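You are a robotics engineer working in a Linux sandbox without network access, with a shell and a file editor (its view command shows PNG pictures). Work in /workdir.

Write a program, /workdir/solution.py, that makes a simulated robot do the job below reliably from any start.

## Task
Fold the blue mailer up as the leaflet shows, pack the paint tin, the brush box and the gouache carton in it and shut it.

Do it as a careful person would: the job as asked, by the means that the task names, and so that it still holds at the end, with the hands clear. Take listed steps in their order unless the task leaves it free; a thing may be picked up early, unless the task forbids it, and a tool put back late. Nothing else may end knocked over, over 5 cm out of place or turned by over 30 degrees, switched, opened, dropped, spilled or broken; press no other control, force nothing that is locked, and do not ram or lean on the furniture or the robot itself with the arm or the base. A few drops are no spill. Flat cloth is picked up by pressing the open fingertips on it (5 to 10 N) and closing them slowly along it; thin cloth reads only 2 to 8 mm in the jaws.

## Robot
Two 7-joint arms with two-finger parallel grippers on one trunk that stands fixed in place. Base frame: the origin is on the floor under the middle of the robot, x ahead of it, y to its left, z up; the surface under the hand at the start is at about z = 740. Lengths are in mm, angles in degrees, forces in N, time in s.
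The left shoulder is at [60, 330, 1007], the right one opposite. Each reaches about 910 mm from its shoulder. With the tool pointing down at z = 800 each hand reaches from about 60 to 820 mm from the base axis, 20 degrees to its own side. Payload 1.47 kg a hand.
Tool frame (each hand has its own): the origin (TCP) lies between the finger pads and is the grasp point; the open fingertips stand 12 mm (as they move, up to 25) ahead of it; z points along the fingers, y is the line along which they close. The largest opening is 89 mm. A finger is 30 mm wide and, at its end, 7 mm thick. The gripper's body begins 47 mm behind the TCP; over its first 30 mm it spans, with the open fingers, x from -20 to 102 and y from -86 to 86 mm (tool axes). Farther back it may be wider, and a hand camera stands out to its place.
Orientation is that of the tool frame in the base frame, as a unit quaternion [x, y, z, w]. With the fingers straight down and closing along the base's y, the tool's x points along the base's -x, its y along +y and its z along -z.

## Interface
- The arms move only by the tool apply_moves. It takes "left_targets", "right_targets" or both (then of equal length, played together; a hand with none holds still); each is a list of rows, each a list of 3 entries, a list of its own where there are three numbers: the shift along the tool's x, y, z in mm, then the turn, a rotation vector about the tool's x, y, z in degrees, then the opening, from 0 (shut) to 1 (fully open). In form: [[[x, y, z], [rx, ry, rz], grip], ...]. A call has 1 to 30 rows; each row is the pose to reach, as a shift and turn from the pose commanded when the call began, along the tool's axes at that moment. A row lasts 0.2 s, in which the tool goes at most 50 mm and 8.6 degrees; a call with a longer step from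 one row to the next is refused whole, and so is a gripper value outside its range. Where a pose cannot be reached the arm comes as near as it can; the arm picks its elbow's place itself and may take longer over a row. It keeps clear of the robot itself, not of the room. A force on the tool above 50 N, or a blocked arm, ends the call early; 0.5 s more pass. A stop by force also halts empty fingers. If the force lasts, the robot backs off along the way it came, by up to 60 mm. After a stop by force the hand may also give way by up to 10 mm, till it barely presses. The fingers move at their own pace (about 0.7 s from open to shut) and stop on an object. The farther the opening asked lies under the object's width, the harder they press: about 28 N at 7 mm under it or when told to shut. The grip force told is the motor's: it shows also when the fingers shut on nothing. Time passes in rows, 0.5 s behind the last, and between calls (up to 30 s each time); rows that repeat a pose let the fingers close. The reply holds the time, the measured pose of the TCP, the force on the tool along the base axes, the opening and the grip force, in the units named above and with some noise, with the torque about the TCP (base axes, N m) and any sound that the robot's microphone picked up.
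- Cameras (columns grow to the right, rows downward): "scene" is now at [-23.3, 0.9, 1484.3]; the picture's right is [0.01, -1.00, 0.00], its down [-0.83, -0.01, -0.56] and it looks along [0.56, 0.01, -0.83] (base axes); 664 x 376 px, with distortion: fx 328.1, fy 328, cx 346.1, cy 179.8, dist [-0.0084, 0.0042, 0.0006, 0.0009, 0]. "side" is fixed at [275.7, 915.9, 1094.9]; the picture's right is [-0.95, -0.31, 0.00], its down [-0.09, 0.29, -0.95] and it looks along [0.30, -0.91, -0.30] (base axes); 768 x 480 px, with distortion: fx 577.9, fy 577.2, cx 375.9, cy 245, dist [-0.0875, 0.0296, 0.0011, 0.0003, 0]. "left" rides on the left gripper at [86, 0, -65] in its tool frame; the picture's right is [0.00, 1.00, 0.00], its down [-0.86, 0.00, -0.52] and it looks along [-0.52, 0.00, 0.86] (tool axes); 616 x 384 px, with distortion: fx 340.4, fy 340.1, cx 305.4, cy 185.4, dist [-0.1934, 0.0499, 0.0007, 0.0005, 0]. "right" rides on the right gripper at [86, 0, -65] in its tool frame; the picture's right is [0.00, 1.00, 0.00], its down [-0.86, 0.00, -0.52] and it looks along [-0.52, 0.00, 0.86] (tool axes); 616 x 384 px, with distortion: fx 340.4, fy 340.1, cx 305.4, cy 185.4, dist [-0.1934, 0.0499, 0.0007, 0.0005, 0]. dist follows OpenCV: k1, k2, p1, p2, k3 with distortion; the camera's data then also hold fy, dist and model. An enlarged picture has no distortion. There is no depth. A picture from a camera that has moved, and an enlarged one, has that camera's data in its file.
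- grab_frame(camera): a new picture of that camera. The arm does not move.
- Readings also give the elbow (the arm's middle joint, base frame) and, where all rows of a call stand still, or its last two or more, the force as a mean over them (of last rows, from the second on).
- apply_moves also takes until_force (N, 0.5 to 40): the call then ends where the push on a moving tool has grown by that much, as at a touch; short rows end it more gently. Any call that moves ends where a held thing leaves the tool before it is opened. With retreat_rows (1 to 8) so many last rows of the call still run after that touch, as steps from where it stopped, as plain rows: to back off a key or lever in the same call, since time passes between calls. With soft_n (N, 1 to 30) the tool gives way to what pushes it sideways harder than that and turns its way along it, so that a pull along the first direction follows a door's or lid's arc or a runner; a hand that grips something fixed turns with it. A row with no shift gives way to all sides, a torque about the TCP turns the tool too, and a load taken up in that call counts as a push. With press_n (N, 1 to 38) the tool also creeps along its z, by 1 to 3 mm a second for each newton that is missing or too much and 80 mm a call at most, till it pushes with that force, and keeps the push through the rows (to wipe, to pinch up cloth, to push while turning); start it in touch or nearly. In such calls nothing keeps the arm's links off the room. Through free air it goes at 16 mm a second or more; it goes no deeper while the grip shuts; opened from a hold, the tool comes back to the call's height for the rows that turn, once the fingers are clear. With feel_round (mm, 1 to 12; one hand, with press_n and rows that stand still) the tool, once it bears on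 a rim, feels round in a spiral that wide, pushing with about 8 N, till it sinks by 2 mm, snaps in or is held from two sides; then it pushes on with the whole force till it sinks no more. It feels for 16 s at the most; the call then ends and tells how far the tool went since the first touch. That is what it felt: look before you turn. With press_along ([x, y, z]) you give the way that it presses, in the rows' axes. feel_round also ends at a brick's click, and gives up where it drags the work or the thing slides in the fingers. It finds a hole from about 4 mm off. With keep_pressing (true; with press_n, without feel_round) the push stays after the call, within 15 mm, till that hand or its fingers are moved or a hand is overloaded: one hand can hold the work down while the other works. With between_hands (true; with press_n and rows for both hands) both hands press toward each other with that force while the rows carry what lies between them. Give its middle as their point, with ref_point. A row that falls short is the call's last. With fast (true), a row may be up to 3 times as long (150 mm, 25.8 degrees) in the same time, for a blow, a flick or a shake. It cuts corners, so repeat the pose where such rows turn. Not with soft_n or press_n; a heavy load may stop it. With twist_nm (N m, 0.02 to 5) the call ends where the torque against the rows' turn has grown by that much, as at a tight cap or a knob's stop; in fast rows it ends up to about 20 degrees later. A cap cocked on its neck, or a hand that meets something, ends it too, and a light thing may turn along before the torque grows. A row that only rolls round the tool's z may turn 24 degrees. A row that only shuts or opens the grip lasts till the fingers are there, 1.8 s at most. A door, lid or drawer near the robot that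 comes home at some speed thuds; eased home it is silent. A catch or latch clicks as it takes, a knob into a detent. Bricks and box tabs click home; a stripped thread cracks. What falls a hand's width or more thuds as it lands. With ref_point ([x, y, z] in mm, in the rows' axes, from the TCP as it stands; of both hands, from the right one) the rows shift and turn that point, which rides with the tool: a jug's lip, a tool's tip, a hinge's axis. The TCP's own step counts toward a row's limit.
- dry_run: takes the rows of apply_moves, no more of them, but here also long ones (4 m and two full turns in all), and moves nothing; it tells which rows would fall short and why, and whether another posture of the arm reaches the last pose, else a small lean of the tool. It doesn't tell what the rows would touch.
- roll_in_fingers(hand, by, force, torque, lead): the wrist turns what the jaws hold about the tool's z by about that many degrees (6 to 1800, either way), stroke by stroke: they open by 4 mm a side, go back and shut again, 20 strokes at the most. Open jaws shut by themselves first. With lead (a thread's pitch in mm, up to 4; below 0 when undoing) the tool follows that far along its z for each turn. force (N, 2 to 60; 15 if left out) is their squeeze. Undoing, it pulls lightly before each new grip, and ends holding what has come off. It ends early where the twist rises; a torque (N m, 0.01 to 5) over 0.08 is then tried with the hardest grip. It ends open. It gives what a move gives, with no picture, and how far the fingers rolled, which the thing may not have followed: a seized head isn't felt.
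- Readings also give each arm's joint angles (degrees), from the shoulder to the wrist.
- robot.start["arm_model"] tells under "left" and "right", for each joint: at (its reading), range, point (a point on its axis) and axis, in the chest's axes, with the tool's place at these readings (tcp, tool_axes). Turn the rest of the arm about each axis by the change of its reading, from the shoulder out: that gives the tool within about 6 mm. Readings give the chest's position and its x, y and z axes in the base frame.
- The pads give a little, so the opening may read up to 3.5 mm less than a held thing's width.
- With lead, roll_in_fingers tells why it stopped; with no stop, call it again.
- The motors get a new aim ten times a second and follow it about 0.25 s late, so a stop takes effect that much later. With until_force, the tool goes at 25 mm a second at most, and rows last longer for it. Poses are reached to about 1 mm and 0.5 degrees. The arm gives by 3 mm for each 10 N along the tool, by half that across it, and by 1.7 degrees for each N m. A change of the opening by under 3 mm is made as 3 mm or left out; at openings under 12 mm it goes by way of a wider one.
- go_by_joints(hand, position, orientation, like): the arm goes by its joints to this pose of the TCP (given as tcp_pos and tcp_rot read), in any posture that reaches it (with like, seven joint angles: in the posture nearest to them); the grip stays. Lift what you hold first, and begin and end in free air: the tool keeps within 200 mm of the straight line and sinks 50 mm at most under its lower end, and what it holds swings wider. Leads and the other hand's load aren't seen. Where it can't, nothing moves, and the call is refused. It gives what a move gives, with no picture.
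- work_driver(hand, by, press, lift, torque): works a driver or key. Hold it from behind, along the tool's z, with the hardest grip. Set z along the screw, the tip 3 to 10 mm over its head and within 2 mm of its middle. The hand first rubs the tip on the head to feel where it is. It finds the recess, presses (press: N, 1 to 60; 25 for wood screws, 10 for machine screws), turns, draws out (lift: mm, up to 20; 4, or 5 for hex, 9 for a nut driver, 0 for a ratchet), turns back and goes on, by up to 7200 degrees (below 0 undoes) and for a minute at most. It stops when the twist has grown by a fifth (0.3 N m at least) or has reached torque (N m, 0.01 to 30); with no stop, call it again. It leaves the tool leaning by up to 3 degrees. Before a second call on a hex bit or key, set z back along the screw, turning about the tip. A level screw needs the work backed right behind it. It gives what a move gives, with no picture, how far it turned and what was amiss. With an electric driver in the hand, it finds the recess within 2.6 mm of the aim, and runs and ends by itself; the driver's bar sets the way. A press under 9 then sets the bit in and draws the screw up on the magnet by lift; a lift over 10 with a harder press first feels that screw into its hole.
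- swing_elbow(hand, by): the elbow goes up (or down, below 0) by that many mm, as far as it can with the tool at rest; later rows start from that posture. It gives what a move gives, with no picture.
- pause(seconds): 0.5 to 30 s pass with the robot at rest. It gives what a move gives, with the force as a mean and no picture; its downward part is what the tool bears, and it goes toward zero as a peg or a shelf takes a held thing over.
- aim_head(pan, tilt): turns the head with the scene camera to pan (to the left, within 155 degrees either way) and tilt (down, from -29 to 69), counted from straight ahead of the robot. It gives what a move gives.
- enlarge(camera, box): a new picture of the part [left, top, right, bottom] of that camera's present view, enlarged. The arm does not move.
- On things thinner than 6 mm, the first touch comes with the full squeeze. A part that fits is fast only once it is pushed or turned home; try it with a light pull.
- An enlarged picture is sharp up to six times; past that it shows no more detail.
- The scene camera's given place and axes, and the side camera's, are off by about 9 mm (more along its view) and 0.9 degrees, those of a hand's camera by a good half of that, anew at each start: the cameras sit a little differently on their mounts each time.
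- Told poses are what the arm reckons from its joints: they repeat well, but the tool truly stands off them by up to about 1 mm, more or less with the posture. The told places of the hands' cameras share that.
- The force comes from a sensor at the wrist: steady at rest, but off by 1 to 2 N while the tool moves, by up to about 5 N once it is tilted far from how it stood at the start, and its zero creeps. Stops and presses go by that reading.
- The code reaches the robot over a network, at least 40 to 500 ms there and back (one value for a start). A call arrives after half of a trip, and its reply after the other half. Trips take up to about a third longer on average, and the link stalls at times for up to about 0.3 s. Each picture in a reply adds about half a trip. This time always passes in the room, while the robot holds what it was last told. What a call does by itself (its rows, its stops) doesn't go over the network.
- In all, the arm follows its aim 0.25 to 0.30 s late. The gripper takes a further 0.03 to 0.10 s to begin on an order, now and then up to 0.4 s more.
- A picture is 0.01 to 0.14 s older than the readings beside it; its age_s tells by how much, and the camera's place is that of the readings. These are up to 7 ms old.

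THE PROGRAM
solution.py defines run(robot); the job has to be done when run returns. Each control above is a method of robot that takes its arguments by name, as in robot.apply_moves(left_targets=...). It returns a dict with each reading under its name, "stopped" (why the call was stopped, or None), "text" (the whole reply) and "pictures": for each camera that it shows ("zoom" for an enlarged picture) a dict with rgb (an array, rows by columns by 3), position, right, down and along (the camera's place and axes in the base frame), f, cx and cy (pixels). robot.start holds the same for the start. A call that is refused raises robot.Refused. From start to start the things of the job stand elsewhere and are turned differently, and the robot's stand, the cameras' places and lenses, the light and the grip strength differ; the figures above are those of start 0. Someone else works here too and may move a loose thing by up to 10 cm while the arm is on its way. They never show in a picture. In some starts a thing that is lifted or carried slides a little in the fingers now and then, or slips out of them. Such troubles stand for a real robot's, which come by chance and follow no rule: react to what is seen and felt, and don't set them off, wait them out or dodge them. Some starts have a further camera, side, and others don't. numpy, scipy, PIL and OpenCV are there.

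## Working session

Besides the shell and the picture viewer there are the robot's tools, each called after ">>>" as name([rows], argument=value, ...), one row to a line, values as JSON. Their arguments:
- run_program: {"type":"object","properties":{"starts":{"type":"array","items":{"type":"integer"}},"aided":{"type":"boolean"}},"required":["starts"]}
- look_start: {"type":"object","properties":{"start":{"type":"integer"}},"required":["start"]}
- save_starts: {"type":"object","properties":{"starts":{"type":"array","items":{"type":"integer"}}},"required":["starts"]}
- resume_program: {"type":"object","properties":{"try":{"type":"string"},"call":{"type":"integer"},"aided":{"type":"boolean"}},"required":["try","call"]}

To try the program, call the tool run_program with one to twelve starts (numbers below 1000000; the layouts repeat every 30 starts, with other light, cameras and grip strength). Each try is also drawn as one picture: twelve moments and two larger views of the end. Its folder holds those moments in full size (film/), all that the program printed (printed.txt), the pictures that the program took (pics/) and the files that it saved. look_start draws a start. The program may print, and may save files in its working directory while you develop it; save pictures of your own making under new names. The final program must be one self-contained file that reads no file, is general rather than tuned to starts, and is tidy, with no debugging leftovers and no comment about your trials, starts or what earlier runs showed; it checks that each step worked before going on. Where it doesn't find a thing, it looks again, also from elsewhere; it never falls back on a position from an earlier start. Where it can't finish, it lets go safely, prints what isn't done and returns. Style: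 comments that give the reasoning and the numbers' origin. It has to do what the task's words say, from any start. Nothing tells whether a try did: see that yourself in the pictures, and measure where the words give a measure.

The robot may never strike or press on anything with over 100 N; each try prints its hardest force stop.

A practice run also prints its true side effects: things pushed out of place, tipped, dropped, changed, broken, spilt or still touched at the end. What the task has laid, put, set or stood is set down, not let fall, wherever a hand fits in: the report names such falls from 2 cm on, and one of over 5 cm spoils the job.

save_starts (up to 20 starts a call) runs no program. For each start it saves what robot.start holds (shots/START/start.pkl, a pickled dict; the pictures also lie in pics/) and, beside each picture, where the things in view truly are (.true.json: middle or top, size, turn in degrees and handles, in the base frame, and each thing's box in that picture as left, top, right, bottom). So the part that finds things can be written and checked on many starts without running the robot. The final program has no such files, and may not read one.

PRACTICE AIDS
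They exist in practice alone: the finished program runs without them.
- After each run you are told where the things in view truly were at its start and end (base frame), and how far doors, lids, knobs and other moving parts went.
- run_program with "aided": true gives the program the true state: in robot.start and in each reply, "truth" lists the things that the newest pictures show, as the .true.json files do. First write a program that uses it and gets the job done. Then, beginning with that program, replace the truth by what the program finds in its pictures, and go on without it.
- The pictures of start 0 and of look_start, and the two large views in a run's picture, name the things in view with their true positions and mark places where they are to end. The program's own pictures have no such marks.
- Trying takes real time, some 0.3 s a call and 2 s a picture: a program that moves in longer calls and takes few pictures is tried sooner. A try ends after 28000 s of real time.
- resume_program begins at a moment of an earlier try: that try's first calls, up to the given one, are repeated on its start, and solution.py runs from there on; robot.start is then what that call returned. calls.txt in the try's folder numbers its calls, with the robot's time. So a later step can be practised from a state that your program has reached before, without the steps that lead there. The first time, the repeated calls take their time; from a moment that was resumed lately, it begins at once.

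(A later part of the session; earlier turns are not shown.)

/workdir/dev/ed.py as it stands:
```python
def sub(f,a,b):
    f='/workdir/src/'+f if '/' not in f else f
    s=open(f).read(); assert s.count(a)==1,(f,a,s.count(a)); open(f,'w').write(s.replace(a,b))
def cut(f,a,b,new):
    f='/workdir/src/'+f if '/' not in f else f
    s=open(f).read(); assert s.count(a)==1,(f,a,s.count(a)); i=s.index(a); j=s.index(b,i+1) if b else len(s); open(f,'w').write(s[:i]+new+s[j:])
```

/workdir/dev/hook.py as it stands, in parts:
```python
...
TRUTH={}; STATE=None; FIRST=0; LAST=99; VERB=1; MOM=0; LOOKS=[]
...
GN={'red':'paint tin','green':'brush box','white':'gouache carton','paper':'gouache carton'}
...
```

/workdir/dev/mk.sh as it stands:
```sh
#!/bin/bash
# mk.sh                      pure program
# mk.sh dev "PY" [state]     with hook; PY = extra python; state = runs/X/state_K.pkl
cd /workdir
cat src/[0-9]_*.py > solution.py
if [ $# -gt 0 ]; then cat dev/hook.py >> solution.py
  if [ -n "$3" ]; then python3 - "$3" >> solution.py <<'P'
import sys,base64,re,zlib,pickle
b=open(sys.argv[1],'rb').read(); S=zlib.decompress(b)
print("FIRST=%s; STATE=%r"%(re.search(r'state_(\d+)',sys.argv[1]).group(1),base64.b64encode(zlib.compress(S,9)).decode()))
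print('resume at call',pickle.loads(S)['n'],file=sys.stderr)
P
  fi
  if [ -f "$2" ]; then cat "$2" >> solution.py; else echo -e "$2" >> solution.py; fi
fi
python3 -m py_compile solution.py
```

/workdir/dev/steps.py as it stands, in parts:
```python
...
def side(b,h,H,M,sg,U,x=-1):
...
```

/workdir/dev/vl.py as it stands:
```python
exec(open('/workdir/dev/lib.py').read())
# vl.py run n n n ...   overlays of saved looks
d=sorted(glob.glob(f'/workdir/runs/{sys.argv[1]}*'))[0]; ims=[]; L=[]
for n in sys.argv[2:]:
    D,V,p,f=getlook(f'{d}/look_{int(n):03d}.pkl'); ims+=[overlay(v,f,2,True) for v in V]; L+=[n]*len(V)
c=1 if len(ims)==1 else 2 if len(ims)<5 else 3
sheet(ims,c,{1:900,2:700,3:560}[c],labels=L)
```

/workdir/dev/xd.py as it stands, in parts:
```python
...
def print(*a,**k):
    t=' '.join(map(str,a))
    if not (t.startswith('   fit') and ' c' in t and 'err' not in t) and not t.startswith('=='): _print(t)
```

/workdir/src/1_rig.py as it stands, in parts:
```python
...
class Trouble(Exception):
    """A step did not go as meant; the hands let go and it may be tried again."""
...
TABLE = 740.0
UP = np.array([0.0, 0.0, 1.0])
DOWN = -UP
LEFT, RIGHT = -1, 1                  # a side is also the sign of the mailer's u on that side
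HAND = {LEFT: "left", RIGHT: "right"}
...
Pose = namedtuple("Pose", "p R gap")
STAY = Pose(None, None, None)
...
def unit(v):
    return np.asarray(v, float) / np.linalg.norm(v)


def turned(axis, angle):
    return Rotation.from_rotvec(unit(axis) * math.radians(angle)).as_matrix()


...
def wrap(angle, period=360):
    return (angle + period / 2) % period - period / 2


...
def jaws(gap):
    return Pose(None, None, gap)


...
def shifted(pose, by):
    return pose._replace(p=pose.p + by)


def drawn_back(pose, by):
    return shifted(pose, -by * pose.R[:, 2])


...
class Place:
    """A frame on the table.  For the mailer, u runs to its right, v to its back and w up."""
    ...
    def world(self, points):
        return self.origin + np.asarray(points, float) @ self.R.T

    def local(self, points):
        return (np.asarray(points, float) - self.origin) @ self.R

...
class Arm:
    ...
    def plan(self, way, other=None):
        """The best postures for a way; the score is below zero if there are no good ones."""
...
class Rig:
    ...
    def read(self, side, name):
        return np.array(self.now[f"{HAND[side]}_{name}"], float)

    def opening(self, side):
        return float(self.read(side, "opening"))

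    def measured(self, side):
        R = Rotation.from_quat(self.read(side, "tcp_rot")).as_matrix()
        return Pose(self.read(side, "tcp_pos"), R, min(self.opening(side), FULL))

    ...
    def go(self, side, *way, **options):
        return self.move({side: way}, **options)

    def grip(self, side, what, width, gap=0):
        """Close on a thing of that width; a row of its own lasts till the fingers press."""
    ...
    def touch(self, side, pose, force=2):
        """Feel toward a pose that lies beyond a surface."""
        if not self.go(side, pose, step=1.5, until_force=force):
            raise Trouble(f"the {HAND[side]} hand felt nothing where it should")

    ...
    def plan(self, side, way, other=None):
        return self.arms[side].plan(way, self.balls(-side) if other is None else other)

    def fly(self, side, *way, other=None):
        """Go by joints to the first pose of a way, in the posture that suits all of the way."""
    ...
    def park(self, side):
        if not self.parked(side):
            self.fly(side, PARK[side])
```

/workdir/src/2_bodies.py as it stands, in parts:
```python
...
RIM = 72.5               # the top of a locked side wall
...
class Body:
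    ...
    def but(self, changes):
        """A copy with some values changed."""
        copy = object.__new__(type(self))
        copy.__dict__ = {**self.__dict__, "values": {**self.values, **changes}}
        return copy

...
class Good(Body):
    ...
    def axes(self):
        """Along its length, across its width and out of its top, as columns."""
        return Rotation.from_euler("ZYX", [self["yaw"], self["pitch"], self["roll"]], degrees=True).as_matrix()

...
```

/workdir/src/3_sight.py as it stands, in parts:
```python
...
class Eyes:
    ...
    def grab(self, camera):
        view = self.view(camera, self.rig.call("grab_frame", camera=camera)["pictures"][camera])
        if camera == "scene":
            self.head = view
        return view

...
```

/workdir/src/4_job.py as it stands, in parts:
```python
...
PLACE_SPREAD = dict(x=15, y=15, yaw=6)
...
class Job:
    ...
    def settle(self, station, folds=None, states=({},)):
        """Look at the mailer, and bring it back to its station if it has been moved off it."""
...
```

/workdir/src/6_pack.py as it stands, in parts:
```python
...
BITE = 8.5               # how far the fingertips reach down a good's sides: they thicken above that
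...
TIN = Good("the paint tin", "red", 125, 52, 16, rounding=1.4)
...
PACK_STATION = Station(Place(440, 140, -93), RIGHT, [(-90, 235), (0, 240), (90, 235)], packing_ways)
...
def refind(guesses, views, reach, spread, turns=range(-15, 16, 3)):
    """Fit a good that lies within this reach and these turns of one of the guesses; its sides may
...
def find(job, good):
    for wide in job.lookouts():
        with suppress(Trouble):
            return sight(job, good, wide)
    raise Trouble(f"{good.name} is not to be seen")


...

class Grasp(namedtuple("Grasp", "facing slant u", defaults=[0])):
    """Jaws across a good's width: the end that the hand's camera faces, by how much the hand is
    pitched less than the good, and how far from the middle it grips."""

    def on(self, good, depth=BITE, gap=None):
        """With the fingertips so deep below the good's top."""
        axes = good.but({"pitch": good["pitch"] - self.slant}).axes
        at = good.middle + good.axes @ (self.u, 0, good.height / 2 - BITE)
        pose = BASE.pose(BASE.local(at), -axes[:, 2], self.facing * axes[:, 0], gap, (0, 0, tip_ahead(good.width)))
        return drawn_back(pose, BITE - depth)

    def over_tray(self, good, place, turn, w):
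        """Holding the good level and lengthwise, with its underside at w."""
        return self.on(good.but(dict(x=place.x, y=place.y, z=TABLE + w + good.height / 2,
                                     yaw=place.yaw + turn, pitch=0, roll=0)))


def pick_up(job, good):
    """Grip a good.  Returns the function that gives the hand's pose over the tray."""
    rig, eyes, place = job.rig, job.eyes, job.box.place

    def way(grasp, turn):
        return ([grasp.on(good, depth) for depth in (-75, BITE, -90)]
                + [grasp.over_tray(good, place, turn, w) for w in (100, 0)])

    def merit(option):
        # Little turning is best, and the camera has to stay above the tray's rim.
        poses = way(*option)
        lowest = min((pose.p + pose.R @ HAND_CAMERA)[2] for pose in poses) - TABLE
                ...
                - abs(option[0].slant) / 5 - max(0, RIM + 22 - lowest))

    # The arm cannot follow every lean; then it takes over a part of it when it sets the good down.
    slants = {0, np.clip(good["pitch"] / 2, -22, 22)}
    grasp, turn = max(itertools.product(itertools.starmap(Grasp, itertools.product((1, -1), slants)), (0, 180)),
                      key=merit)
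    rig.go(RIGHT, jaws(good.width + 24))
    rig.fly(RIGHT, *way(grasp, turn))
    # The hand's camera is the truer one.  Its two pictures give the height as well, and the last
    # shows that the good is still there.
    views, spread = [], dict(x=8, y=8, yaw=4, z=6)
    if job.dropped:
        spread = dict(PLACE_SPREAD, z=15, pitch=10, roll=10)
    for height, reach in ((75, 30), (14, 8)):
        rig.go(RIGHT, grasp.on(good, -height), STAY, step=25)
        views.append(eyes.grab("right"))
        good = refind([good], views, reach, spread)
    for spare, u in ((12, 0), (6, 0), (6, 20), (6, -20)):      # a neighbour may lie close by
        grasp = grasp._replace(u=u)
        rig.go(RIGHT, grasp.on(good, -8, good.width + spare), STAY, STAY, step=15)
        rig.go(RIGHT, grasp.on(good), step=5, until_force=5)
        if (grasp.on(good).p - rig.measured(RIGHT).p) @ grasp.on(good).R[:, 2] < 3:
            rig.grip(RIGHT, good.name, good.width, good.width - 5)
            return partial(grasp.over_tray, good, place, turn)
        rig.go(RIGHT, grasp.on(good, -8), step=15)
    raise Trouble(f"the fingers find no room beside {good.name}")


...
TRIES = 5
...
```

View /workdir/runs/098_start77/film.png

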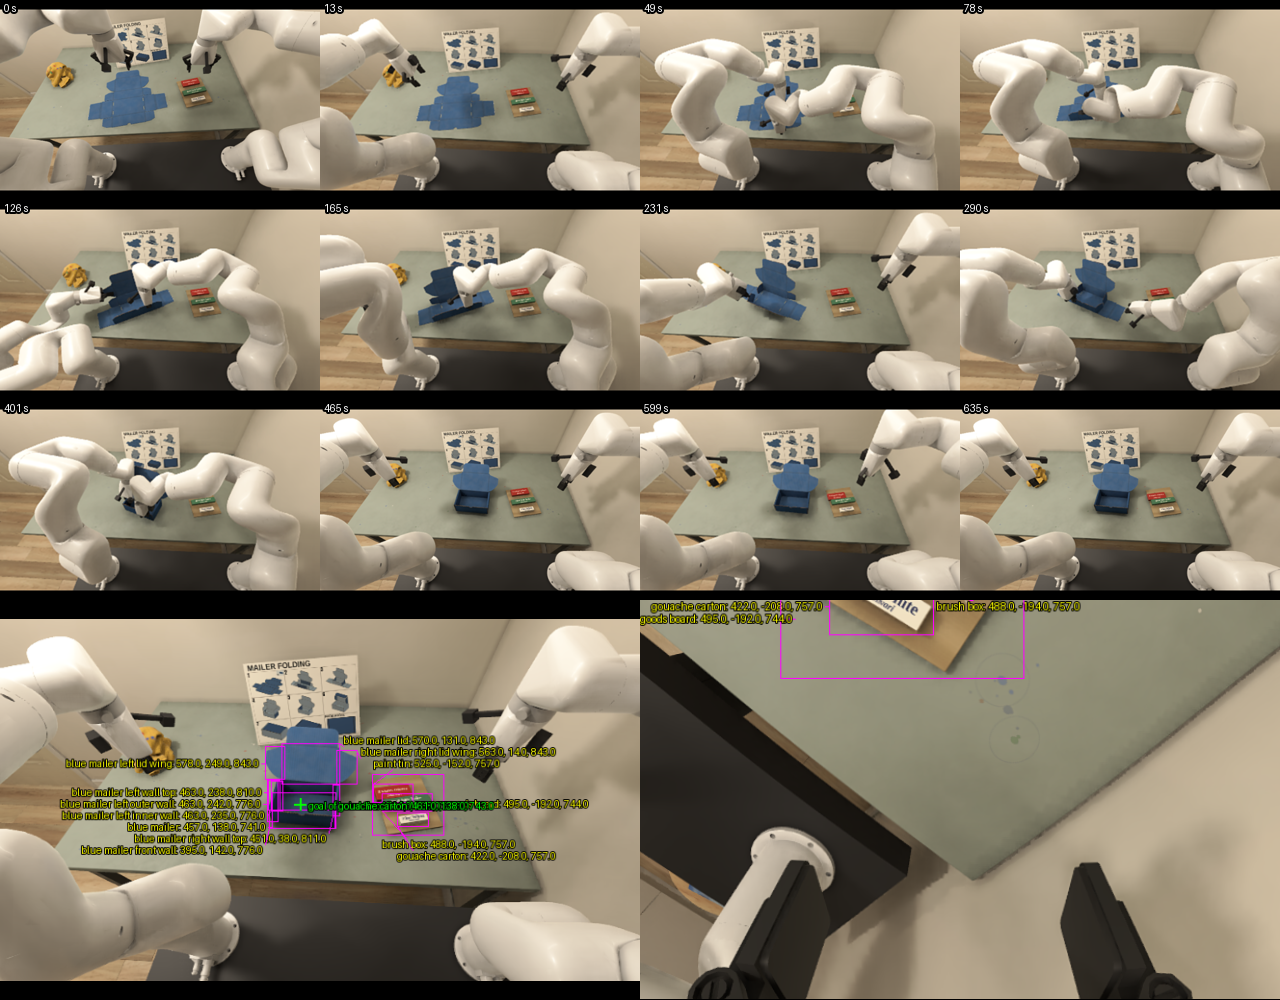

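```bash
cd /workdir; cat dev/xd.py; cat > dev/x.py <<'E'
VERB=1
def exp(job):
    rig=job.rig; rig.told={s:rig.measured(s) for s in HAND}; job.dropped=True
    g=find(job,TIN); print(g.values)
    def tr(): 
        job.eyes.grab('right'); print({n:(TRUTH[n]['centre'],TRUTH[n]['yaw']) for n in ('paint tin','brush box','goods board')}, rig.read(RIGHT,'force'), rig.read(RIGHT,'moment'))
    gr=Grasp(1,0)
    if rig.plan(RIGHT,[gr.on(g,-40)]).score<rig.plan(RIGHT,[Grasp(-1,0).on(g,-40)]).score: gr=Grasp(-1,0)
    out=g.axes[:,1]*np.sign(g.axes[0,1])
    for gap,N in ((0,5),(0,15),(30,8)):
        t=TRUTH['paint tin']; g=g.but(dict(x=t['centre'][0],y=t['centre'][1],yaw=g['yaw']+wrap(t['yaw']-g['yaw'],180)))
        rig.go(RIGHT,jaws(gap))
        rig.fly(RIGHT,gr.on(g,-40)); rig.go(RIGHT,gr.on(g,-10)); tr()
        rig.touch(RIGHT,gr.on(g,10),N); tr()
        rig.go(RIGHT,shifted(rig.told[RIGHT],12*out),STAY,step=3); tr()
        rig.go(RIGHT,shifted(rig.told[RIGHT],30*UP),step=5); tr()
STEPS=[('x',exp)]; FIRST=0
E
dev/mk.sh dev dev/x.py runs/098_start77/state_9.pkl
```

```text
VERB=1; TRIES=3
def drop(good,u,v,job):
    rig=job.rig; job.settle(PACK_STATION); good=find(job,good); above=pick_up(job,good); taken=rig.told[RIGHT]._replace(gap=None)
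    high=above(RIM+12)
    at=lambda u:shifted(high,job.box.place.R@(u,v,0))
    rig.go(RIGHT,shifted(taken,UP*(high.p[2]-taken.p[2])),at(max(u+120,230)),at(u+90),step=30); rig.holds.clear()
    try: rig.go(RIGHT,at(u+60),at(u+30)._replace(gap=good.width+8),at(u),step=30)
    except Trouble as t: print(t)
    rig.go(RIGHT,shifted(rig.told[RIGHT],60*UP)); rig.park(RIGHT); job.dropped=True
    job.eyes.grab('scene'); t=TRUTH[GN[good.colour]]; print('DROP',good.name,u,job.box.place.local(t['centre']),round(t['yaw']-job.box['yaw']),t['tilt'])
def steps(drops):
    S=[]
    for good,u,v in drops: S+=[('drop',partial(drop,good,u,v)),('pack',partial(pack,good=good))]
    return S
_print=print
def print(*a,**k):
    t=' '.join(map(str,a))
    if not (t.startswith('   fit') and ' c' in t and 'err' not in t) and not t.startswith('=='): _print(t)resume at call 216
```

>>> resume_program(try="098_start77", call=233, aided=true)

```text
start 77: the program ran to its end; ended at 511 s after 32 calls; force stops 2, the hardest at 55 N; side effects: kit paints was dropped, not set down; paint tin was let fall 7 cm into its place; picture: runs/099_start77/film.png
truly, at the start (base frame, mm): blue mailer middle [405.0, 244.0, 741.0], turned -82.0 degrees; paint tin middle [563.0, -178.0, 757.0], turned -78.0 degrees; blue mailer inside top [409.0, 245.0, 743.0], turned -82.0 degrees; brush box middle [487.0, -194.0, 757.0], turned -78.0 degrees; gouache carton middle [421.0, -208.0, 757.0], turned -78.0 degrees; goods board middle [495.0, -193.0, 744.0], turned -78.0 degrees; blue mailer right inner wall middle [433.0, 33.0, 741.0], turned to 0.0 degrees (shut 90.0, open 0.0); blue mailer back wall middle [500.0, 257.0, 741.0], turned to -0.0 degrees (shut 90.0, open 0.0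); blue mailer front wall middle [310.0, 232.0, 741.0], turned to 0.0 degrees (shut 90.0, open 0.0); blue mailer right outer wall middle [423.0, 108.0, 741.0], turned to 0.0 degrees (shut 90.0, open 0.0); blue mailer right back ear middle [515.0, 130.0, 741.0], turned to 0.0 degrees (shut 90.0, open 0.0); blue mailer right front ear middle [328.0, 105.0, 741.0], turned to -0.0 degrees (shut 90.0, open 0.0); blue mailer right wall top middle [428.0, 70.0, 741.0], turned to 0.0 degrees (shut 90.0, open 0.0); blue mailer left outer wall middle [386.0, 381.0, 741.0], turned to 0.0 degrees (shut 90.0, open 0.0); blue mailer left back ear middle [482.0, 383.0, 741.0], turned to 0.0 degrees (shut 90.0, open 0.0); blue mailer left front ear middle [294.0, 358.0, 741.0], turned to -0.0 degrees (shut 90.0, open 0.0)
truly, at the end (base frame, mm): blue mailer middle [448.0, 158.0, 742.0], turned -94.0 degrees; paint tin middle [530.0, -147.0, 757.0], turned -83.0 degrees; blue mailer inside top [452.0, 158.0, 743.0], turned -94.0 degrees; brush box middle [487.0, -194.0, 757.0], turned -78.0 degrees; gouache carton middle [422.0, -208.0, 757.0], turned -78.0 degrees; goods board middle [495.0, -192.0, 744.0], turned -78.0 degrees; blue mailer right wall top middle [438.0, 2.0, 790.0], turned to 34.9 degrees (shut 90.0, open 0.0); blue mailer right lid wing middle [597.0, 31.0, 827.0], turned to 0.1 degrees (shut 90.0, open 0.0); blue mailer right inner wall middle [440.0, 27.0, 816.0], turned to 62.9 degrees (shut 90.0, open 0.0); blue mailer right back ear middle [504.0, 52.0, 785.0], turned to 83.7 degrees (shut 90.0, open 0.0); blue mailer right outer wall middle [440.0, 29.0, 764.0], turned to 40.8 degrees (shut 90.0, open 0.0); blue mailer right front ear middle [377.0, 50.0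, 783.0], turned to 62.7 degrees (shut 90.0, open 0.0); blue mailer lid middle [604.0, 148.0, 827.0], turned to -15.6 degrees (shut 90.0, open 0.0); blue mailer back wall middle [532.0, 153.0, 768.0], turned to 49.2 degrees (shut 90.0, open 0.0); blue mailer left inner wall middle [462.0, 371.0, 742.0], turned to 0.0 degrees (shut 90.0, open 0.0); blue mailer tuck flap middle [680.0, 143.0, 877.0], turned to 0.2 degrees (shut 90.0, open 0.0)
truly, parts that move: blue mailer right inner wall turns from 90 (shut) to 0 (open) degrees: 0 at the start, 0 to 116.6 on the way, 62.9 at the end; blue mailer back wall turns from 90 (shut) to 0 (open) degrees: -0 at the start, -0 to 97.4 on the way, 49.2 at the end; blue mailer front wall turns from 90 (shut) to 0 (open) degrees: 0 at the start, 0 to 108.3 on the way, 50.3 at the end; blue mailer right outer wall turns from 90 (shut) to 0 (open) degrees: 0 at the start, 0 to 90.3 on the way, 40.8 at the end; blue mailer right back ear turns from 90 (shut) to 0 (open) degrees: 0 at the start, -13.1 to 143.1 on the way, 83.7 at the end; blue mailer right front ear turns from 90 (shut) to 0 (open) degrees: -0 at the start, -0 to 134.7 on the way, 62.7 at the end; blue mailer right wall top turns from 90 (shut) to 0 (open) degrees: 0 at the start, 0 to 73.3 on the way, 34.9 at the end; blue mailer left outer wall turns from 90 (shut) to 0 (open) degrees: 0 at the start, -0.1 to 4.8 on the way, 0 at the end
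4/0.56/0.66/0.59/0.59/0.56/0.29/0.28/0.24/0.24/0.27/0.21/0.11/0.17/0.10/0.81 red err [ 1.1  3.3  0.  -0.4] p1 r0 /0
{'x': np.float64(529.0794114423155), 'y': np.float64(-144.7469430221125), 'z': np.float64(757.0), 'yaw': np.float64(96.58468984146059), 'pitch': np.float64(0.5537328003193857), 'roll': 0.0, 'sides': False}
{'paint tin': ([528.0, -148.0, 757.0], -83.0), 'brush box': ([487.0, -194.0, 757.0], -78.0), 'goods board': ([495.0, -193.0, 744.0], -78.0)} [ 0.  -0.3  0.1] [0. 0. 0.]
{'paint tin': ([528.0, -148.0, 757.0], -83.0), 'brush box': ([487.0, -194.0, 757.0], -78.0), 'goods board': ([495.0, -193.0, 744.0], -78.0)} [-0.3 -0.4  0.9] [0. 0. 0.]
{'paint tin': ([528.0, -148.0, 757.0], -83.0), 'brush box': ([487.0, -194.0, 757.0], -78.0), 'goods board': ([495.0, -193.0, 744.0], -78.0)} [-0.1  0.1  0.2] [0. 0. 0.]
{'paint tin': ([528.0, -148.0, 757.0], -83.0), 'brush box': ([487.0, -194.0, 757.0], -78.0), 'goods board': ([495.0, -193.0, 744.0], -78.0)} [ 0.  -0.2  0.1] [0. 0. 0.]
{'paint tin': ([528.0, -148.0, 757.0], -83.0), 'brush box': ([487.0, -194.0, 757.0], -78.0), 'goods board': ([495.0, -193.0, 744.0], -78.0)} [0.3 0.2 0.3] [-0.   0.1  0. ]
{'paint tin': ([529.0, -147.0, 757.0], -83.0), 'brush box': ([487.0, -194.0, 757.0], -78.0), 'goods board': ([495.0, -192.0, 744.0], -78.0)} [-0.5 -0.4  1.1] [0. 0. 0.]
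{'paint tin': ([530.0, -147.0, 757.0], -83.0), 'brush box': ([487.0, -194.0, 757.0], -78.0), 'goods board': ([495.0, -192.0, 744.0], -78.0)} [-0.3 -0.2  0.5] [0. 0. 0.]
{'paint tin': ([530.0, -147.0, 757.0], -83.0), 'brush box': ([487.0, -194.0, 757.0], -78.0), 'goods board': ([495.0, -192.0, 744.0], -78.0)} [-0.2 -0.4  0.1] [ 0.1 -0.   0. ]
{'paint tin': ([530.0, -147.0, 757.0], -83.0), 'brush box': ([487.0, -194.0, 757.0], -78.0), 'goods board': ([495.0, -192.0, 744.0], -78.0)} [ 0.1 -0.1  0.1] [0. 0. 0.]
{'paint tin': ([530.0, -147.0, 757.0], -83.0), 'brush box': ([487.0, -194.0, 757.0], -78.0), 'goods board': ([495.0, -192.0, 744.0], -78.0)} [-0.2 -0.4  0.8] [0.1 0.  0. ]
{'paint tin': ([530.0, -147.0, 757.0], -83.0), 'brush box': ([487.0, -194.0, 757.0], -78.0), 'goods board': ([495.0, -192.0, 744.0], -78.0)} [-0.2 -0.2  0. ] [ 0. -0.  0.]
{'paint tin': ([530.0, -147.0, 757.0], -83.0), 'brush box': ([487.0, -194.0, 757.0], -78.0), 'goods board': ([495.0, -192.0, 744.0], -78.0)} [ 0.  -0.2 -0.3] [0. 0. 0.]
== 0 x n=248 t=511 
The mailer is folded, packed and shut.
BW=49 FW=50 LBE=82 LFE=80 LLW=-2 RBE=84 RFE=63 RIW=63 ROW=41 RWT=35 lid=-16
```

```bash
cd /workdir; python3 - <<'E'
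s=open('dev/x.py').read()
s=s.replace("rig.touch(RIGHT,gr.on(g,10),N); tr()","rig.touch(RIGHT,gr.on(g,10)); rig.go(RIGHT,shifted(rig.told[RIGHT],(1+0.33*N)*DOWN),STAY,STAY,step=2); tr()")
s=s.replace("print({n:(TRUTH[n]['centre'],TRUTH[n]['yaw']) for n in ('paint tin','brush box','goods board')},","print([TRUTH[n]['centre'][:2]+[TRUTH[n]['yaw']] for n in ('paint tin','goods board')],")
s=s.replace("((0,5),(0,15),(30,8))","((0,3),(0,8),(30,8),(0,18))").replace("VERB=1","VERB=0").replace("; print(g.values)","")
open('dev/x.py','w').write(s)
E
dev/mk.sh dev dev/x.py runs/098_start77/state_9.pkl
```

```text
resume at call 216
```

>>> resume_program(try="098_start77", call=233, aided=true)

```text
start 77: the program ran to its end; ended at 523 s after 46 calls; force stops 0; side effects: kit paints was dropped, not set down; paint tin was let fall 7 cm into its place; picture: runs/100_start77/film.png
truly, at the start (base frame, mm): blue mailer middle [405.0, 244.0, 741.0], turned -82.0 degrees; paint tin middle [563.0, -178.0, 757.0], turned -78.0 degrees; blue mailer inside top [409.0, 245.0, 743.0], turned -82.0 degrees; brush box middle [487.0, -194.0, 757.0], turned -78.0 degrees; gouache carton middle [421.0, -208.0, 757.0], turned -78.0 degrees; goods board middle [495.0, -193.0, 744.0], turned -78.0 degrees; blue mailer right inner wall middle [433.0, 33.0, 741.0], turned to 0.0 degrees (shut 90.0, open 0.0); blue mailer back wall middle [500.0, 257.0, 741.0], turned to -0.0 degrees (shut 90.0, open 0.0); blue mailer front wall middle [310.0, 232.0, 741.0], turned to 0.0 degrees (shut 90.0, open 0.0); blue mailer right outer wall middle [423.0, 108.0, 741.0], turned to 0.0 degrees (shut 90.0, open 0.0); blue mailer right back ear middle [515.0, 130.0,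 741.0], turned to 0.0 degrees (shut 90.0, open 0.0); blue mailer right front ear middle [328.0, 105.0, 741.0], turned to -0.0 degrees (shut 90.0, open 0.0); blue mailer right wall top middle [428.0, 70.0, 741.0], turned to 0.0 degrees (shut 90.0, open 0.0); blue mailer left outer wall middle [386.0, 381.0, 741.0], turned to 0.0 degrees (shut 90.0, open 0.0); blue mailer left back ear middle [482.0, 383.0, 741.0], turned to 0.0 degrees (shut 90.0, open 0.0); blue mailer left front ear middle [294.0, 358.0, 741.0], turned to -0.0 degrees (shut 90.0, open 0.0)
truly, at the end (base frame, mm): blue mailer middle [448.0, 158.0, 742.0], turned -94.0 degrees; paint tin middle [575.0, -141.0, 757.0], turned -80.0 degrees; blue mailer inside top [452.0, 158.0, 743.0], turned -94.0 degrees; brush box middle [487.0, -194.0, 757.0], turned -78.0 degrees; gouache carton middle [422.0, -208.0, 757.0], turned -78.0 degrees; goods board middle [495.0, -192.0, 744.0], turned -78.0 degrees; blue mailer right lid wing middle [597.0, 31.0, 827.0], turned to 0.1 degrees (shut 90.0, open 0.0); blue mailer right wall top middle [438.0, 2.0, 790.0], turned to 34.9 degrees (shut 90.0, open 0.0); blue mailer right back ear middle [504.0, 52.0, 785.0], turned to 83.7 degrees (shut 90.0, open 0.0); blue mailer right inner wall middle [440.0, 27.0, 816.0], turned to 62.9 degrees (shut 90.0, open 0.0); blue mailer right outer wall middle [440.0, 29.0, 764.0], turned to 40.8 degrees (shut 90.0, open 0.0); blue mailer right front ear middle [377.0, 50.0, 783.0], turned to 62.7 degrees (shut 90.0, open 0.0); blue mailer lid middle [604.0, 148.0, 827.0], turned to -15.6 degrees (shut 90.0, open 0.0); blue mailer back wall middle [532.0, 153.0, 768.0], turned to 49.2 degrees (shut 90.0, open 0.0); blue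 mailer tuck flap middle [680.0, 143.0, 877.0], turned to 0.2 degrees (shut 90.0, open 0.0); blue mailer left inner wall middle [462.0, 371.0, 742.0], turned to 0.0 degrees (shut 90.0, open 0.0)
truly, parts that move: blue mailer right inner wall turns from 90 (shut) to 0 (open) degrees: 0 at the start, 0 to 62.9 on the way, 62.9 at the end; blue mailer back wall turns from 90 (shut) to 0 (open) degrees: -0 at the start, -0 to 49.2 on the way, 49.2 at the end; blue mailer front wall turns from 90 (shut) to 0 (open) degrees: 0 at the start, 0 to 50.3 on the way, 50.3 at the end; blue mailer right outer wall turns from 90 (shut) to 0 (open) degrees: 0 at the start, 0 to 40.8 on the way, 40.8 at the end; blue mailer right back ear turns from 90 (shut) to 0 (open) degrees: 0 at the start, 0 to 83.7 on the way, 83.7 at the end; blue mailer right front ear turns from 90 (shut) to 0 (open) degrees: -0 at the start, -0 to 62.7 on the way, 62.7 at the end; blue mailer right wall top turns from 90 (shut) to 0 (open) degrees: 0 at the start, 0 to 34.9 on the way, 34.9 at the end; blue mailer left outer wall turns from 90 (shut) to 0 (open) degrees: 0 at the start, 0 to 0 on the way, 0 at the end
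[[528.0, -148.0, -83.0], [495.0, -193.0, -78.0]] [ 0.2  0.  -0.2] [ 0.  0. -0.]
[[528.0, -148.0, -83.0], [495.0, -193.0, -78.0]] [-1.5 -1.   4. ] [0.1 0.1 0. ]
[[539.0, -147.0, -78.0], [495.0, -192.0, -78.0]] [-2.2 -0.5  4.7] [0.1 0.1 0. ]
[[539.0, -147.0, -78.0], [495.0, -192.0, -78.0]] [ 0.2 -0.3  0.1] [0.  0.1 0. ]
[[539.0, -147.0, -78.0], [495.0, -192.0, -78.0]] [ 0.1 -0.2 -0.2] [0. 0. 0.]
[[539.0, -147.0, -78.0], [495.0, -192.0, -78.0]] [-2.4 -1.6  6.2] [0.1 0.1 0. ]
[[551.0, -144.0, -80.0], [495.0, -192.0, -78.0]] [-3.2 -0.5  7.1] [0.1 0.1 0.1]
[[551.0, -144.0, -80.0], [495.0, -192.0, -78.0]] [-0.1  0.1  0.2] [-0.  0.  0.]
[[551.0, -144.0, -80.0], [495.0, -192.0, -78.0]] [-0.1  0.  -0.1] [-0.  0.  0.]
[[551.0, -144.0, -80.0], [495.0, -192.0, -78.0]] [-0.6 -0.9  4.8] [0.1 0.1 0. ]
[[562.0, -143.0, -80.0], [495.0, -192.0, -78.0]] [-2.9 -0.6  6.1] [0.1 0.1 0. ]
[[562.0, -143.0, -80.0], [495.0, -192.0, -78.0]] [ 0.1 -0.1 -0.3] [0. 0. 0.]
[[562.0, -143.0, -80.0], [495.0, -192.0, -78.0]] [0.4 0.1 0.2] [-0.   0.1  0. ]
[[562.0, -143.0, -80.0], [495.0, -192.0, -78.0]] [-5.7 -1.9 12.7] [0.2 0.2 0.1]
[[576.0, -140.0, -80.0], [495.0, -192.0, -78.0]] [-3.2 -0.5 11.2] [0.1 0.1 0. ]
[[575.0, -141.0, -80.0], [495.0, -192.0, -78.0]] [-0.2 -0.2 -0.1] [ 0. -0.  0.]
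The mailer is folded, packed and shut.
BW=49 FW=50 LBE=82 LFE=80 LLW=-2 RBE=84 RFE=63 RIW=63 ROW=41 RWT=35 lid=-16
```

```bash
cd /workdir; python3 - <<'E'
exec(open('dev/ed.py').read())
sub('6_pack.py','''class Grasp(namedtuple("Grasp", "facing slant u", defaults=[0])):
    """Jaws across a good's width: the end that the hand's camera faces, by how much the hand is
    pitched less than the good, and how far from the middle it grips."""
''','''class Grasp(namedtuple("Grasp", "facing slant")):
    """Jaws across the middle of a good: the end that the hand's camera faces, and by how much the
    hand is pitched less than the good."""
''')
sub('6_pack.py','good.axes @ (self.u, 0, good.height / 2 - BITE)','good.axes[:, 2] * (good.height / 2 - BITE)')
sub('6_pack.py','''def pick_up(job, good):
    """Grip a good.  Returns the function that gives the hand's pose over the tray."""
    rig, eyes, place = job.rig, job.eyes, job.box.place
''','''def close_in(job, good, grasp):
    """Bring the open jaws just over a good, guided by the hand's camera, which is the truer one.

    Its two pictures give the height as well, and the last shows that the good is still there.
    """
    views, spread = [], dict(x=8, y=8, yaw=4, z=6)
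    if job.dropped:
        spread = dict(PLACE_SPREAD, z=15, pitch=10, roll=10)
    for height, reach in ((75, 30), (14, 8)):
        job.rig.go(RIGHT, grasp.on(good, -height, good.width + 24), STAY, step=25)
        views.append(job.eyes.grab("right"))
        good = refind([good], views, reach, spread)
    job.rig.go(RIGHT, grasp.on(good, -8, good.width + 12), STAY, STAY, step=15)
    return good


def slide_clear(rig, good, grasp, unloaded):
    """The hand has come down on a neighbour or a wall, and the torque tells on which side.

    Under 6 N, shut fingertips hold a good's top better than the board holds its foot.
    """
    rig.go(RIGHT, drawn_back(rig.told[RIGHT], -3), STAY, STAY, step=2)
    force, moment = rig.wrench(RIGHT) - unloaded
    away = 16 * unit(np.cross(moment, force) * (1, 1, 0))
    rig.go(RIGHT, grasp.on(good, -15), jaws(0), step=15)
    rig.touch(RIGHT, grasp.on(good, 12))
    pressed = drawn_back(rig.told[RIGHT], -3.5)
    slid = shifted(pressed, away)
    rig.go(RIGHT, pressed, STAY, slid, STAY, drawn_back(slid, 12), step=3)
    return good.but(dict(x=good["x"] + away[0], y=good["y"] + away[1]))


def pick_up(job, good):
    """Grip a good.  Returns the function that gives the hand's pose over the tray."""
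    rig, place = job.rig, job.box.place
''')
cut('6_pack.py',"    # The hand's camera is the truer one.  Its two",'''    raise Trouble(f"the fingers find no room''','''    for _ in range(3):
        good = close_in(job, good, grasp)
        unloaded, goal = rig.wrench(RIGHT), grasp.on(good)
        rig.go(RIGHT, goal, step=5, until_force=5)
        if (goal.p - rig.measured(RIGHT).p) @ goal.R[:, 2] < 3:
            rig.grip(RIGHT, good.name, good.width, good.width - 5)
            return partial(grasp.over_tray, good, place, turn)
        good = slide_clear(rig, good, grasp, unloaded)
''')
sub('1_rig.py','''    def opening(self, side):''','''    def wrench(self, side):
        return np.array([self.read(side, "force"), self.read(side, "moment")])

    def opening(self, side):''')
E
sed -n '/^def pick_up/,/^def pack/p' src/6_pack.py; cat dev/ed.py
cat > dev/xb.py <<'E'
VERB=1; TRIES=4
def drop(good,ref,du,dv,turn,job,w=RIM+12,roll=0):
    """drop at an offset (along, across toward the good's own place) from the true place of ref"""
    rig=job.rig; job.settle(PACK_STATION); good=find(job,good); t=dict(TRUTH[ref]); above=pick_up(job,good); taken=rig.told[RIGHT]._replace(gap=None)
    P=Place(*t['centre'][:2],t['yaw']); s=np.sign(P.local(good.middle)[1]) or 1
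    high=shifted(taken,UP*(TABLE+w+good.height/2-good['z']))
    d=P.world((du,s*dv,0))-good.middle; d[2]=0
    R=turned(UP,turn+wrap(t['yaw']-good['yaw'],180))@turned(good.axes[:,0],roll)@high.R
    rig.go(RIGHT,high,Pose(high.p+d,R,None),STAY,step=30); rig.holds.clear()
    try: rig.go(RIGHT,jaws(good.width+8),STAY)
    except Trouble as t: print(t)
    rig.go(RIGHT,shifted(rig.told[RIGHT],60*UP)); rig.park(RIGHT); job.dropped=True
    job.eyes.grab('scene'); t=TRUTH[GN[good.colour]]; print('DROP',good.name,du,dv,P.local(t['centre']),round(t['yaw']-P.yaw),t['tilt'])
def steps(drops):
    S=[]
    for good,ref,du,dv,turn,*k in drops: S+=[('drop',partial(drop,good,ref,du,dv,turn,**(k[0] if k else {}))),('pack',partial(pack,good=good))]
    return S
_print=print
def print(*a,**k):
    t=' '.join(map(str,a))
    t=re.sub(r'(\d\.\d\d/){6,}','../',t)
    if not (t.startswith('   fit') and ' c' in t and 'err' not in t) and not t.startswith(('==','   at call','   NOTE','BW')): _print(t)
_sc=slide_clear
def slide_clear(rig,good,*a):
    g=_sc(rig,good,*a); print('SLID',g.middle-good.middle); return g
E
(cat dev/xb.py; echo "STEPS=steps(((TIN,'brush box',5,47,0),(BRUSH_BOX,'gouache carton',0,33,0),(CARTON,'gouache carton',0,0,0,dict(roll=50)))); FIRST=0") > dev/x.py; dev/mk.sh dev dev/x.py runs/089_start46/state_9.pkl
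```

```text
def pick_up(job, good):
    """Grip a good.  Returns the function that gives the hand's pose over the tray."""
    rig, place = job.rig, job.box.place

    def way(grasp, turn):
        return ([grasp.on(good, depth) for depth in (-75, BITE, -90)]
                + [grasp.over_tray(good, place, turn, w) for w in (100, 0)])

    def merit(option):
        # Little turning is best, and the camera has to stay above the tray's rim.
        poses = way(*option)
        lowest = min((pose.p + pose.R @ HAND_CAMERA)[2] for pose in poses) - TABLE
        return (rig.plan(RIGHT, poses).score - np.linalg.norm(turn_of(poses[0].R.T @ poses[-1].R)) / 20
                - abs(option[0].slant) / 5 - max(0, RIM + 22 - lowest))

    # The arm cannot follow every lean; then it takes over a part of it when it sets the good down.
    slants = {0, np.clip(good["pitch"] / 2, -22, 22)}
    grasp, turn = max(itertools.product(itertools.starmap(Grasp, itertools.product((1, -1), slants)), (0, 180)),
                      key=merit)
    rig.go(RIGHT, jaws(good.width + 24))
    rig.fly(RIGHT, *way(grasp, turn))
    for _ in range(3):
        good = close_in(job, good, grasp)
        unloaded, goal = rig.wrench(RIGHT), grasp.on(good)
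        rig.go(RIGHT, goal, step=5, until_force=5)
        if (goal.p - rig.measured(RIGHT).p) @ goal.R[:, 2] < 3:
            rig.grip(RIGHT, good.name, good.width, good.width - 5)
            return partial(grasp.over_tray, good, place, turn)
        good = slide_clear(rig, good, grasp, unloaded)
    raise Trouble(f"the fingers find no room beside {good.name}")


def pack(job, good):
def sub(f,a,b):
    f='/workdir/src/'+f if '/' not in f else f
    s=open(f).read(); assert s.count(a)==1,(f,a,s.count(a)); open(f,'w').write(s.replace(a,b))
def cut(f,a,b,new):
    f='/workdir/src/'+f if '/' not in f else f
    s=open(f).read(); assert s.count(a)==1,(f,a,s.count(a)); i=s.index(a); j=s.index(b,i+1) if b else len(s); open(f,'w').write(s[:i]+new+s[j:])resume at call 214
```

>>> resume_program(try="089_start46", call=214, aided=true)

```text
start 46: the program ran to its end; ended at 889 s after 241 calls; force stops 0; side effects: none; picture: runs/101_start46/film.png
truly, at the start (base frame, mm): blue mailer middle [452.0, 117.0, 741.0], turned -150.0 degrees; paint tin middle [398.0, -225.0, 757.0], turned 7.0 degrees; blue mailer inside top [454.0, 113.0, 743.0], turned -150.0 degrees; brush box middle [407.0, -302.0, 757.0], turned 7.0 degrees; gouache carton middle [415.0, -369.0, 757.0], turned 7.0 degrees; goods board middle [406.0, -294.0, 744.0], turned 7.0 degrees; blue mailer right outer wall middle [332.0, 48.0, 741.0], turned to 0.0 degrees (shut 90.0, open 0.0); blue mailer right back ear middle [388.0, -29.0, 741.0], turned to 0.0 degrees (shut 90.0, open 0.0); blue mailer right wall top middle [299.0, 30.0, 741.0], turned to 0.0 degrees (shut 90.0, open 0.0); blue mailer back wall middle [500.0, 33.0, 741.0], turned to -0.0 degrees (shut 90.0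, open 0.0); blue mailer right inner wall middle [267.0, 11.0, 741.0], turned to 0.0 degrees (shut 90.0, open 0.0); blue mailer right front ear middle [295.0, 136.0, 741.0], turned to -0.0 degrees (shut 90.0, open 0.0); blue mailer front wall middle [405.0, 200.0, 741.0], turned to 0.0 degrees (shut 90.0, open 0.0); blue mailer right lid wing middle [444.0, -107.0, 741.0], turned to 0.0 degrees (shut 90.0, open 0.0); blue mailer lid middle [546.0, -49.0, 741.0], turned to 0.0 degrees (shut 90.0, open 0.0); blue mailer left back ear middle [610.0, 98.0, 741.0], turned to 0.0 degrees (shut 90.0, open 0.0)
truly, at the end (base frame, mm): blue mailer middle [457.0, 141.0, 741.0], turned -94.0 degrees; paint tin middle [460.0, 142.0, 751.0], turned 86.0 degrees; blue mailer inside top [461.0, 140.0, 743.0], turned -94.0 degrees; brush box middle [460.0, 143.0, 767.0], turned 86.0 degrees; gouache carton middle [460.0, 142.0, 783.0], turned 86.0 degrees; goods board middle [407.0, -294.0, 744.0], turned 7.0 degrees; blue mailer left wall top middle [464.0, 241.0, 810.0], turned to 93.0 degrees (shut 90.0, open 0.0); blue mailer left front ear middle [430.0, 243.0, 775.0], turned to 89.5 degrees (shut 90.0, open 0.0); blue mailer left lid wing middle [579.0, 251.0, 842.0], turned to -1.4 degrees (shut 90.0, open 0.0); blue mailer left outer wall middle [464.0, 244.0, 776.0], turned to 89.6 degrees (shut 90.0, open 0.0); blue mailer left inner wall middle [463.0, 237.0, 776.0], turned to 86.4 degrees (shut 90.0, open 0.0); blue mailer left back ear middle [498.0, 238.0, 775.0], turned to 89.5 degrees (shut 90.0, open 0.0); blue mailer right lid wing middle [564.0, 16.0, 842.0], turned to 0.0 degrees (shut 90.0, open 0.0); blue mailer right wall top middle [451.0, 41.0, 811.0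], turned to 87.8 degrees (shut 90.0, open 0.0); blue mailer front wall middle [396.0, 144.0, 776.0], turned to 89.9 degrees (shut 90.0, open 0.0); blue mailer lid middle [571.0, 133.0, 842.0], turned to -57.3 degrees (shut 90.0, open 0.0)
truly, parts that move: blue mailer right outer wall turns from 90 (shut) to 0 (open) degrees: 0 at the start, 0 to 90.3 on the way, 89.6 at the end; blue mailer right back ear turns from 90 (shut) to 0 (open) degrees: 0 at the start, -27.7 to 138.6 on the way, 89.5 at the end; blue mailer right wall top turns from 90 (shut) to 0 (open) degrees: 0 at the start, 0 to 90.7 on the way, 87.8 at the end; blue mailer back wall turns from 90 (shut) to 0 (open) degrees: -0 at the start, -0 to 94.1 on the way, 89 at the end; blue mailer right inner wall turns from 90 (shut) to 0 (open) degrees: 0 at the start, 0 to 114.7 on the way, 91.6 at the end; blue mailer right front ear turns from 90 (shut) to 0 (open) degrees: -0 at the start, -0 to 137.7 on the way, 89.5 at the end; blue mailer front wall turns from 90 (shut) to 0 (open) degrees: 0 at the start, 0 to 107 on the way, 89.9 at the end; blue mailer right lid wing turns from 90 (shut) to 0 (open) degrees: 0 at the start, 0 to 0.1 on the way, 0 at the end
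0 r0 /0
   fit 367 right 0.98/0.82/1.00/1.00/1.00 green err [-1.  -2.6  0.   0.1] p0 r0 /0
   fit 370 scene 0.84/0.84/1.00/1.00/1.00 white err [ 1.7  5.   0.5 -0.2] p0 r0 /0
   fit 374 right 0.75/0.75/1.00/1.00/1.00 white err [-0.3  1.1 -1.4 -0.2] p0 r0 /0
   fit 376 right 0.76/0.76/1.00/1.00/1.00 white err [-0.6  1.1 -1.9 -0.2] p0 r0 /0
   STOP 380 stopped in row 5 (right hand): the held thing left the tool; the commanded pose is now the measured one
Trouble in drop: the right hand lost what it held.
   fit 387 scene 0.86/0.86/1.00/1.00/1.00 white err [ 1.2  5.3  0.5 -0.2] p0 r0 /0
   fit 391 right 0.86/0.75/1.00/1.00/1.00 white err [-0.9  1.5 -1.3 -0.2] p0 r0 /0
   fit 393 right 0.76/0.76/1.00/1.00/1.00 white err [-1.1  1.4 -1.9 -0.2] p0 r0 /0
   STOP 397 stopped in row 11 (right hand): the arm was blocked; the commanded pose is now the measured one
   WALL 397 -28
Trouble in drop: stopped in row 11 (right hand): the arm was blocked; the commanded pose is now the measured one.
   WALL 398 -28
   STOP 399 stopped in row 3 (right hand): the arm was blocked (hand on something outside); the commanded pose is now the measured one
   WALL 399 -28
While letting go: stopped in row 3 (right hand): the arm was blocked (hand on something outside); the commanded pose is now the measured one
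   STOP 400 stopped in row 2 (right hand): the arm was blocked; the commanded pose is now the measured one
   WALL 400 -29
While letting go: stopped in row 2 (right hand): the arm was blocked; the commanded pose is now the measured one
   fit 406 right 1.00/1.00/1.00/1.00/1.00 paper err [ 0.8  1.8  0.5 -0.1] p0 r0 /180
   fit 410 right 0.75/0.75/1.00/1.00/1.00 white err [-0.9  1.1 -1.2  0.1] p0 r0 /180
   fit 412 right 0.77/0.77/1.00/1.00/1.00 white err [-1.1  1.1 -1.8  0.1] p0 r0 /180
DROP the gouache carton 0 0 [-1.3 62.8 17. ] 0 0
   fit 423 scene ../1.00 white err [ 1.9  3.5  0.5 -0.2] p-1 r0 /0
   fit 427 right 1.00/1.00/1.00/1.00/1.00 paper err [-1.9  0.5  1.9  0.2] p8 r0 /0
   fit 429 right 0.58/0.58/0.21/0.59/0.00 white err [-44.9  54.9   1.1   0.1] p2 r0 /0
Trouble in pack: the gouache carton is not where it seemed to be.
   fit 436 scene ../1.00 white err [ 0.7  4.5  0.5 -0.6] p-1 r0 /0
   fit 440 right 1.00/0.96/1.00/1.00/1.00 paper err [-2.9  0.9  1.6 -0.3] p8 r0 /0
   fit 442 right 1.00/1.00/1.00/1.00/1.00 paper err [-3.   0.8  0.5 -0.2] p7 r0 /0
   fit 455 scene 0.86/0.86/1.00/1.00/1.00 white err [ 0.2  0.7  0.5 -0.2] p0 r0 /0
The mailer is folded, packed and shut.
```

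```bash
cd /workdir; head -48 runs/101_start46/log.txt | cut -c1-170; python3 dev/vl.py 101_start46 427 429 440 442
```

```text
   fit 217 scene 1.00/0.99/0.53/0.40/1.00 red err [ 1.8  3.9  0.  -0.3] p0 r0 /0
   fit 221 right 0.84/0.84/1.00/1.00/1.00 red err [ 0.8  1.5  0.1 -0.1] p0 r0 /0
   fit 223 right 1.00/1.00/0.94/0.94/1.00 red err [-0.   1.2 -1.3 -0.2] p0 r0 /0
DROP the paint tin 5 47 [ 4.5 44.8 17. ] 0 0
   fit 234 scene ../1.00 red err [ 1.1  3.9  0.  -0.1] p0 r0 /0
   fit 238 right 1.00/1.00/1.00/1.00/1.00 red err [-1.7  1.3  0.8  0.1] p3 r0 /0
   fit 240 right 1.00/1.00/1.00/1.00/1.00 red err [-2.   1.2 -0.4  0.1] p3 r0 /0
SLID [ 4.8 15.3  0. ]
   fit 248 right 1.00/1.00/1.00/1.00/1.00 red err [-0.5  1.2  0.7  0.1] p3 r-0 /0
   fit 250 right 1.00/1.00/1.00/1.00/1.00 red err [-0.8  1.2 -0.4  0.1] p2 r-0 /0
   fit 263 scene 0.98/0.98/0.77/0.77/0.98 red err [1.4 0.4 0.  0.2] p0 r0 /0
   fit 266 scene 1.00/1.00/0.49/0.38/1.00 green err [2.6 4.1 0.  0.6] p0 r0 /0
   fit 270 right 1.00/1.00/1.00/1.00/1.00 green err [ 0.6  0.9 -2.1  0.6] p0 r0 /0
   fit 272 right 1.00/1.00/1.00/1.00/1.00 green err [-1.3  0.8 -3.7  0.7] p0 r0 /0
DROP the brush box 0 33 [-2.2 31.5 25. ] -1 30
   fit 283 scene ../0.69 green err [-8.3 51.8 48.3 73.4] p-63 r0 /30
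   fit 287 right 0.02/0.03/0.03/0.03/0.03 green err [-32.9  49.1  48.5  79.8] p-62 r0 /30
Trouble in pack: the brush box is not where it seemed to be.
   WALL 289 -29
   STOP 290 stopped in row 2 (right hand): the arm was blocked; the commanded pose is now the measured one
   WALL 290 -28
While letting go: stopped in row 2 (right hand): the arm was blocked; the commanded pose is now the measured one
   fit 294 scene ../0.67 green err [-8.3 51.8 48.3 73.5] p-63 r0 /30
   fit 298 right 0.02/0.04/0.02/0.04/0.03 green err [-11.3  52.4  48.3  73.1] p-63 r-0 /30
Trouble in pack: the brush box is not where it seemed to be.
   STOP 300 stopped in row 4 (right hand): the arm was blocked; the commanded pose is now the measured one
   WALL 300 -28
While letting go: stopped in row 4 (right hand): the arm was blocked; the commanded pose is now the measured one
   WALL 301 -28
   fit 307 right ../0.97 green err [-7.2  3.8  9.9  2.6] p-19 r0 /30
   fit 311 right 0.93/0.93/0.93/0.93/0.93 green err [1.2 2.1 4.5 0.3] p-3 r-0 /30
   fit 313 right 0.86/0.88/0.83/0.82/0.71 green err [ 3.5  1.3  1.3 -0. ] p2 r-8 /30
   STOP 317 stopped in row 3 (right hand): the held thing left the tool; the commanded pose is now the measured one
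Trouble in pack: the right hand lost what it held.
   fit 326 right ../1.00 green err [ 1.2 -0.   0.   0.2] p-2 r0 /0
   fit 330 right 0.97/1.00/0.97/1.00/1.00 green err [ 1.3  0.8 -1.5  0.2] p-0 r0 /0
   fit 332 right 1.00/1.00/1.00/1.00/1.00 green err [-2.3  0.5 -3.   0.1] p1 r-0 /0
SLID [ 7.2 14.3  0. ]
   fit 340 right 1.00/1.00/1.00/1.00/1.00 green err [-0.3  1.  -2.5  0.3] p0 r-0 /0
   fit 342 right 1.00/1.00/1.00/1.00/1.00 green err [-0.2  0.9 -2.7  0.3] p0 r0 /0
SLID [-1.1 16.   0. ]
   fit 350 right 1.00/1.00/1.00/1.00/1.00 green err [-0.9  0.9 -2.4  0.5] p0 r0 /0
   fit 352 right 1.00/1.00/1.00/1.00/1.00 green err [-1.6  0.7 -3.   0.5] p0 r0 /0
   fit 367 right 0.98/0.82/1.00/1.00/1.00 green err [-1.  -2.6  0.   0.1] p0 r0 /0
   fit 370 scene 0.84/0.84/1.00/1.00/1.00 white err [ 1.7  5.   0.5 -0.2] p0 r0 /0
   fit 374 right 0.75/0.75/1.00/1.00/1.00 white err [-0.3  1.1 -1.4 -0.2] p0 r0 /0
   fit 376 right 0.76/0.76/1.00/1.00/1.00 white err [-0.6  1.1 -1.9 -0.2] p0 r0 /0
   STOP 380 stopped in row 5 (right hand): the held thing left the tool; the commanded pose is now the measured one
```

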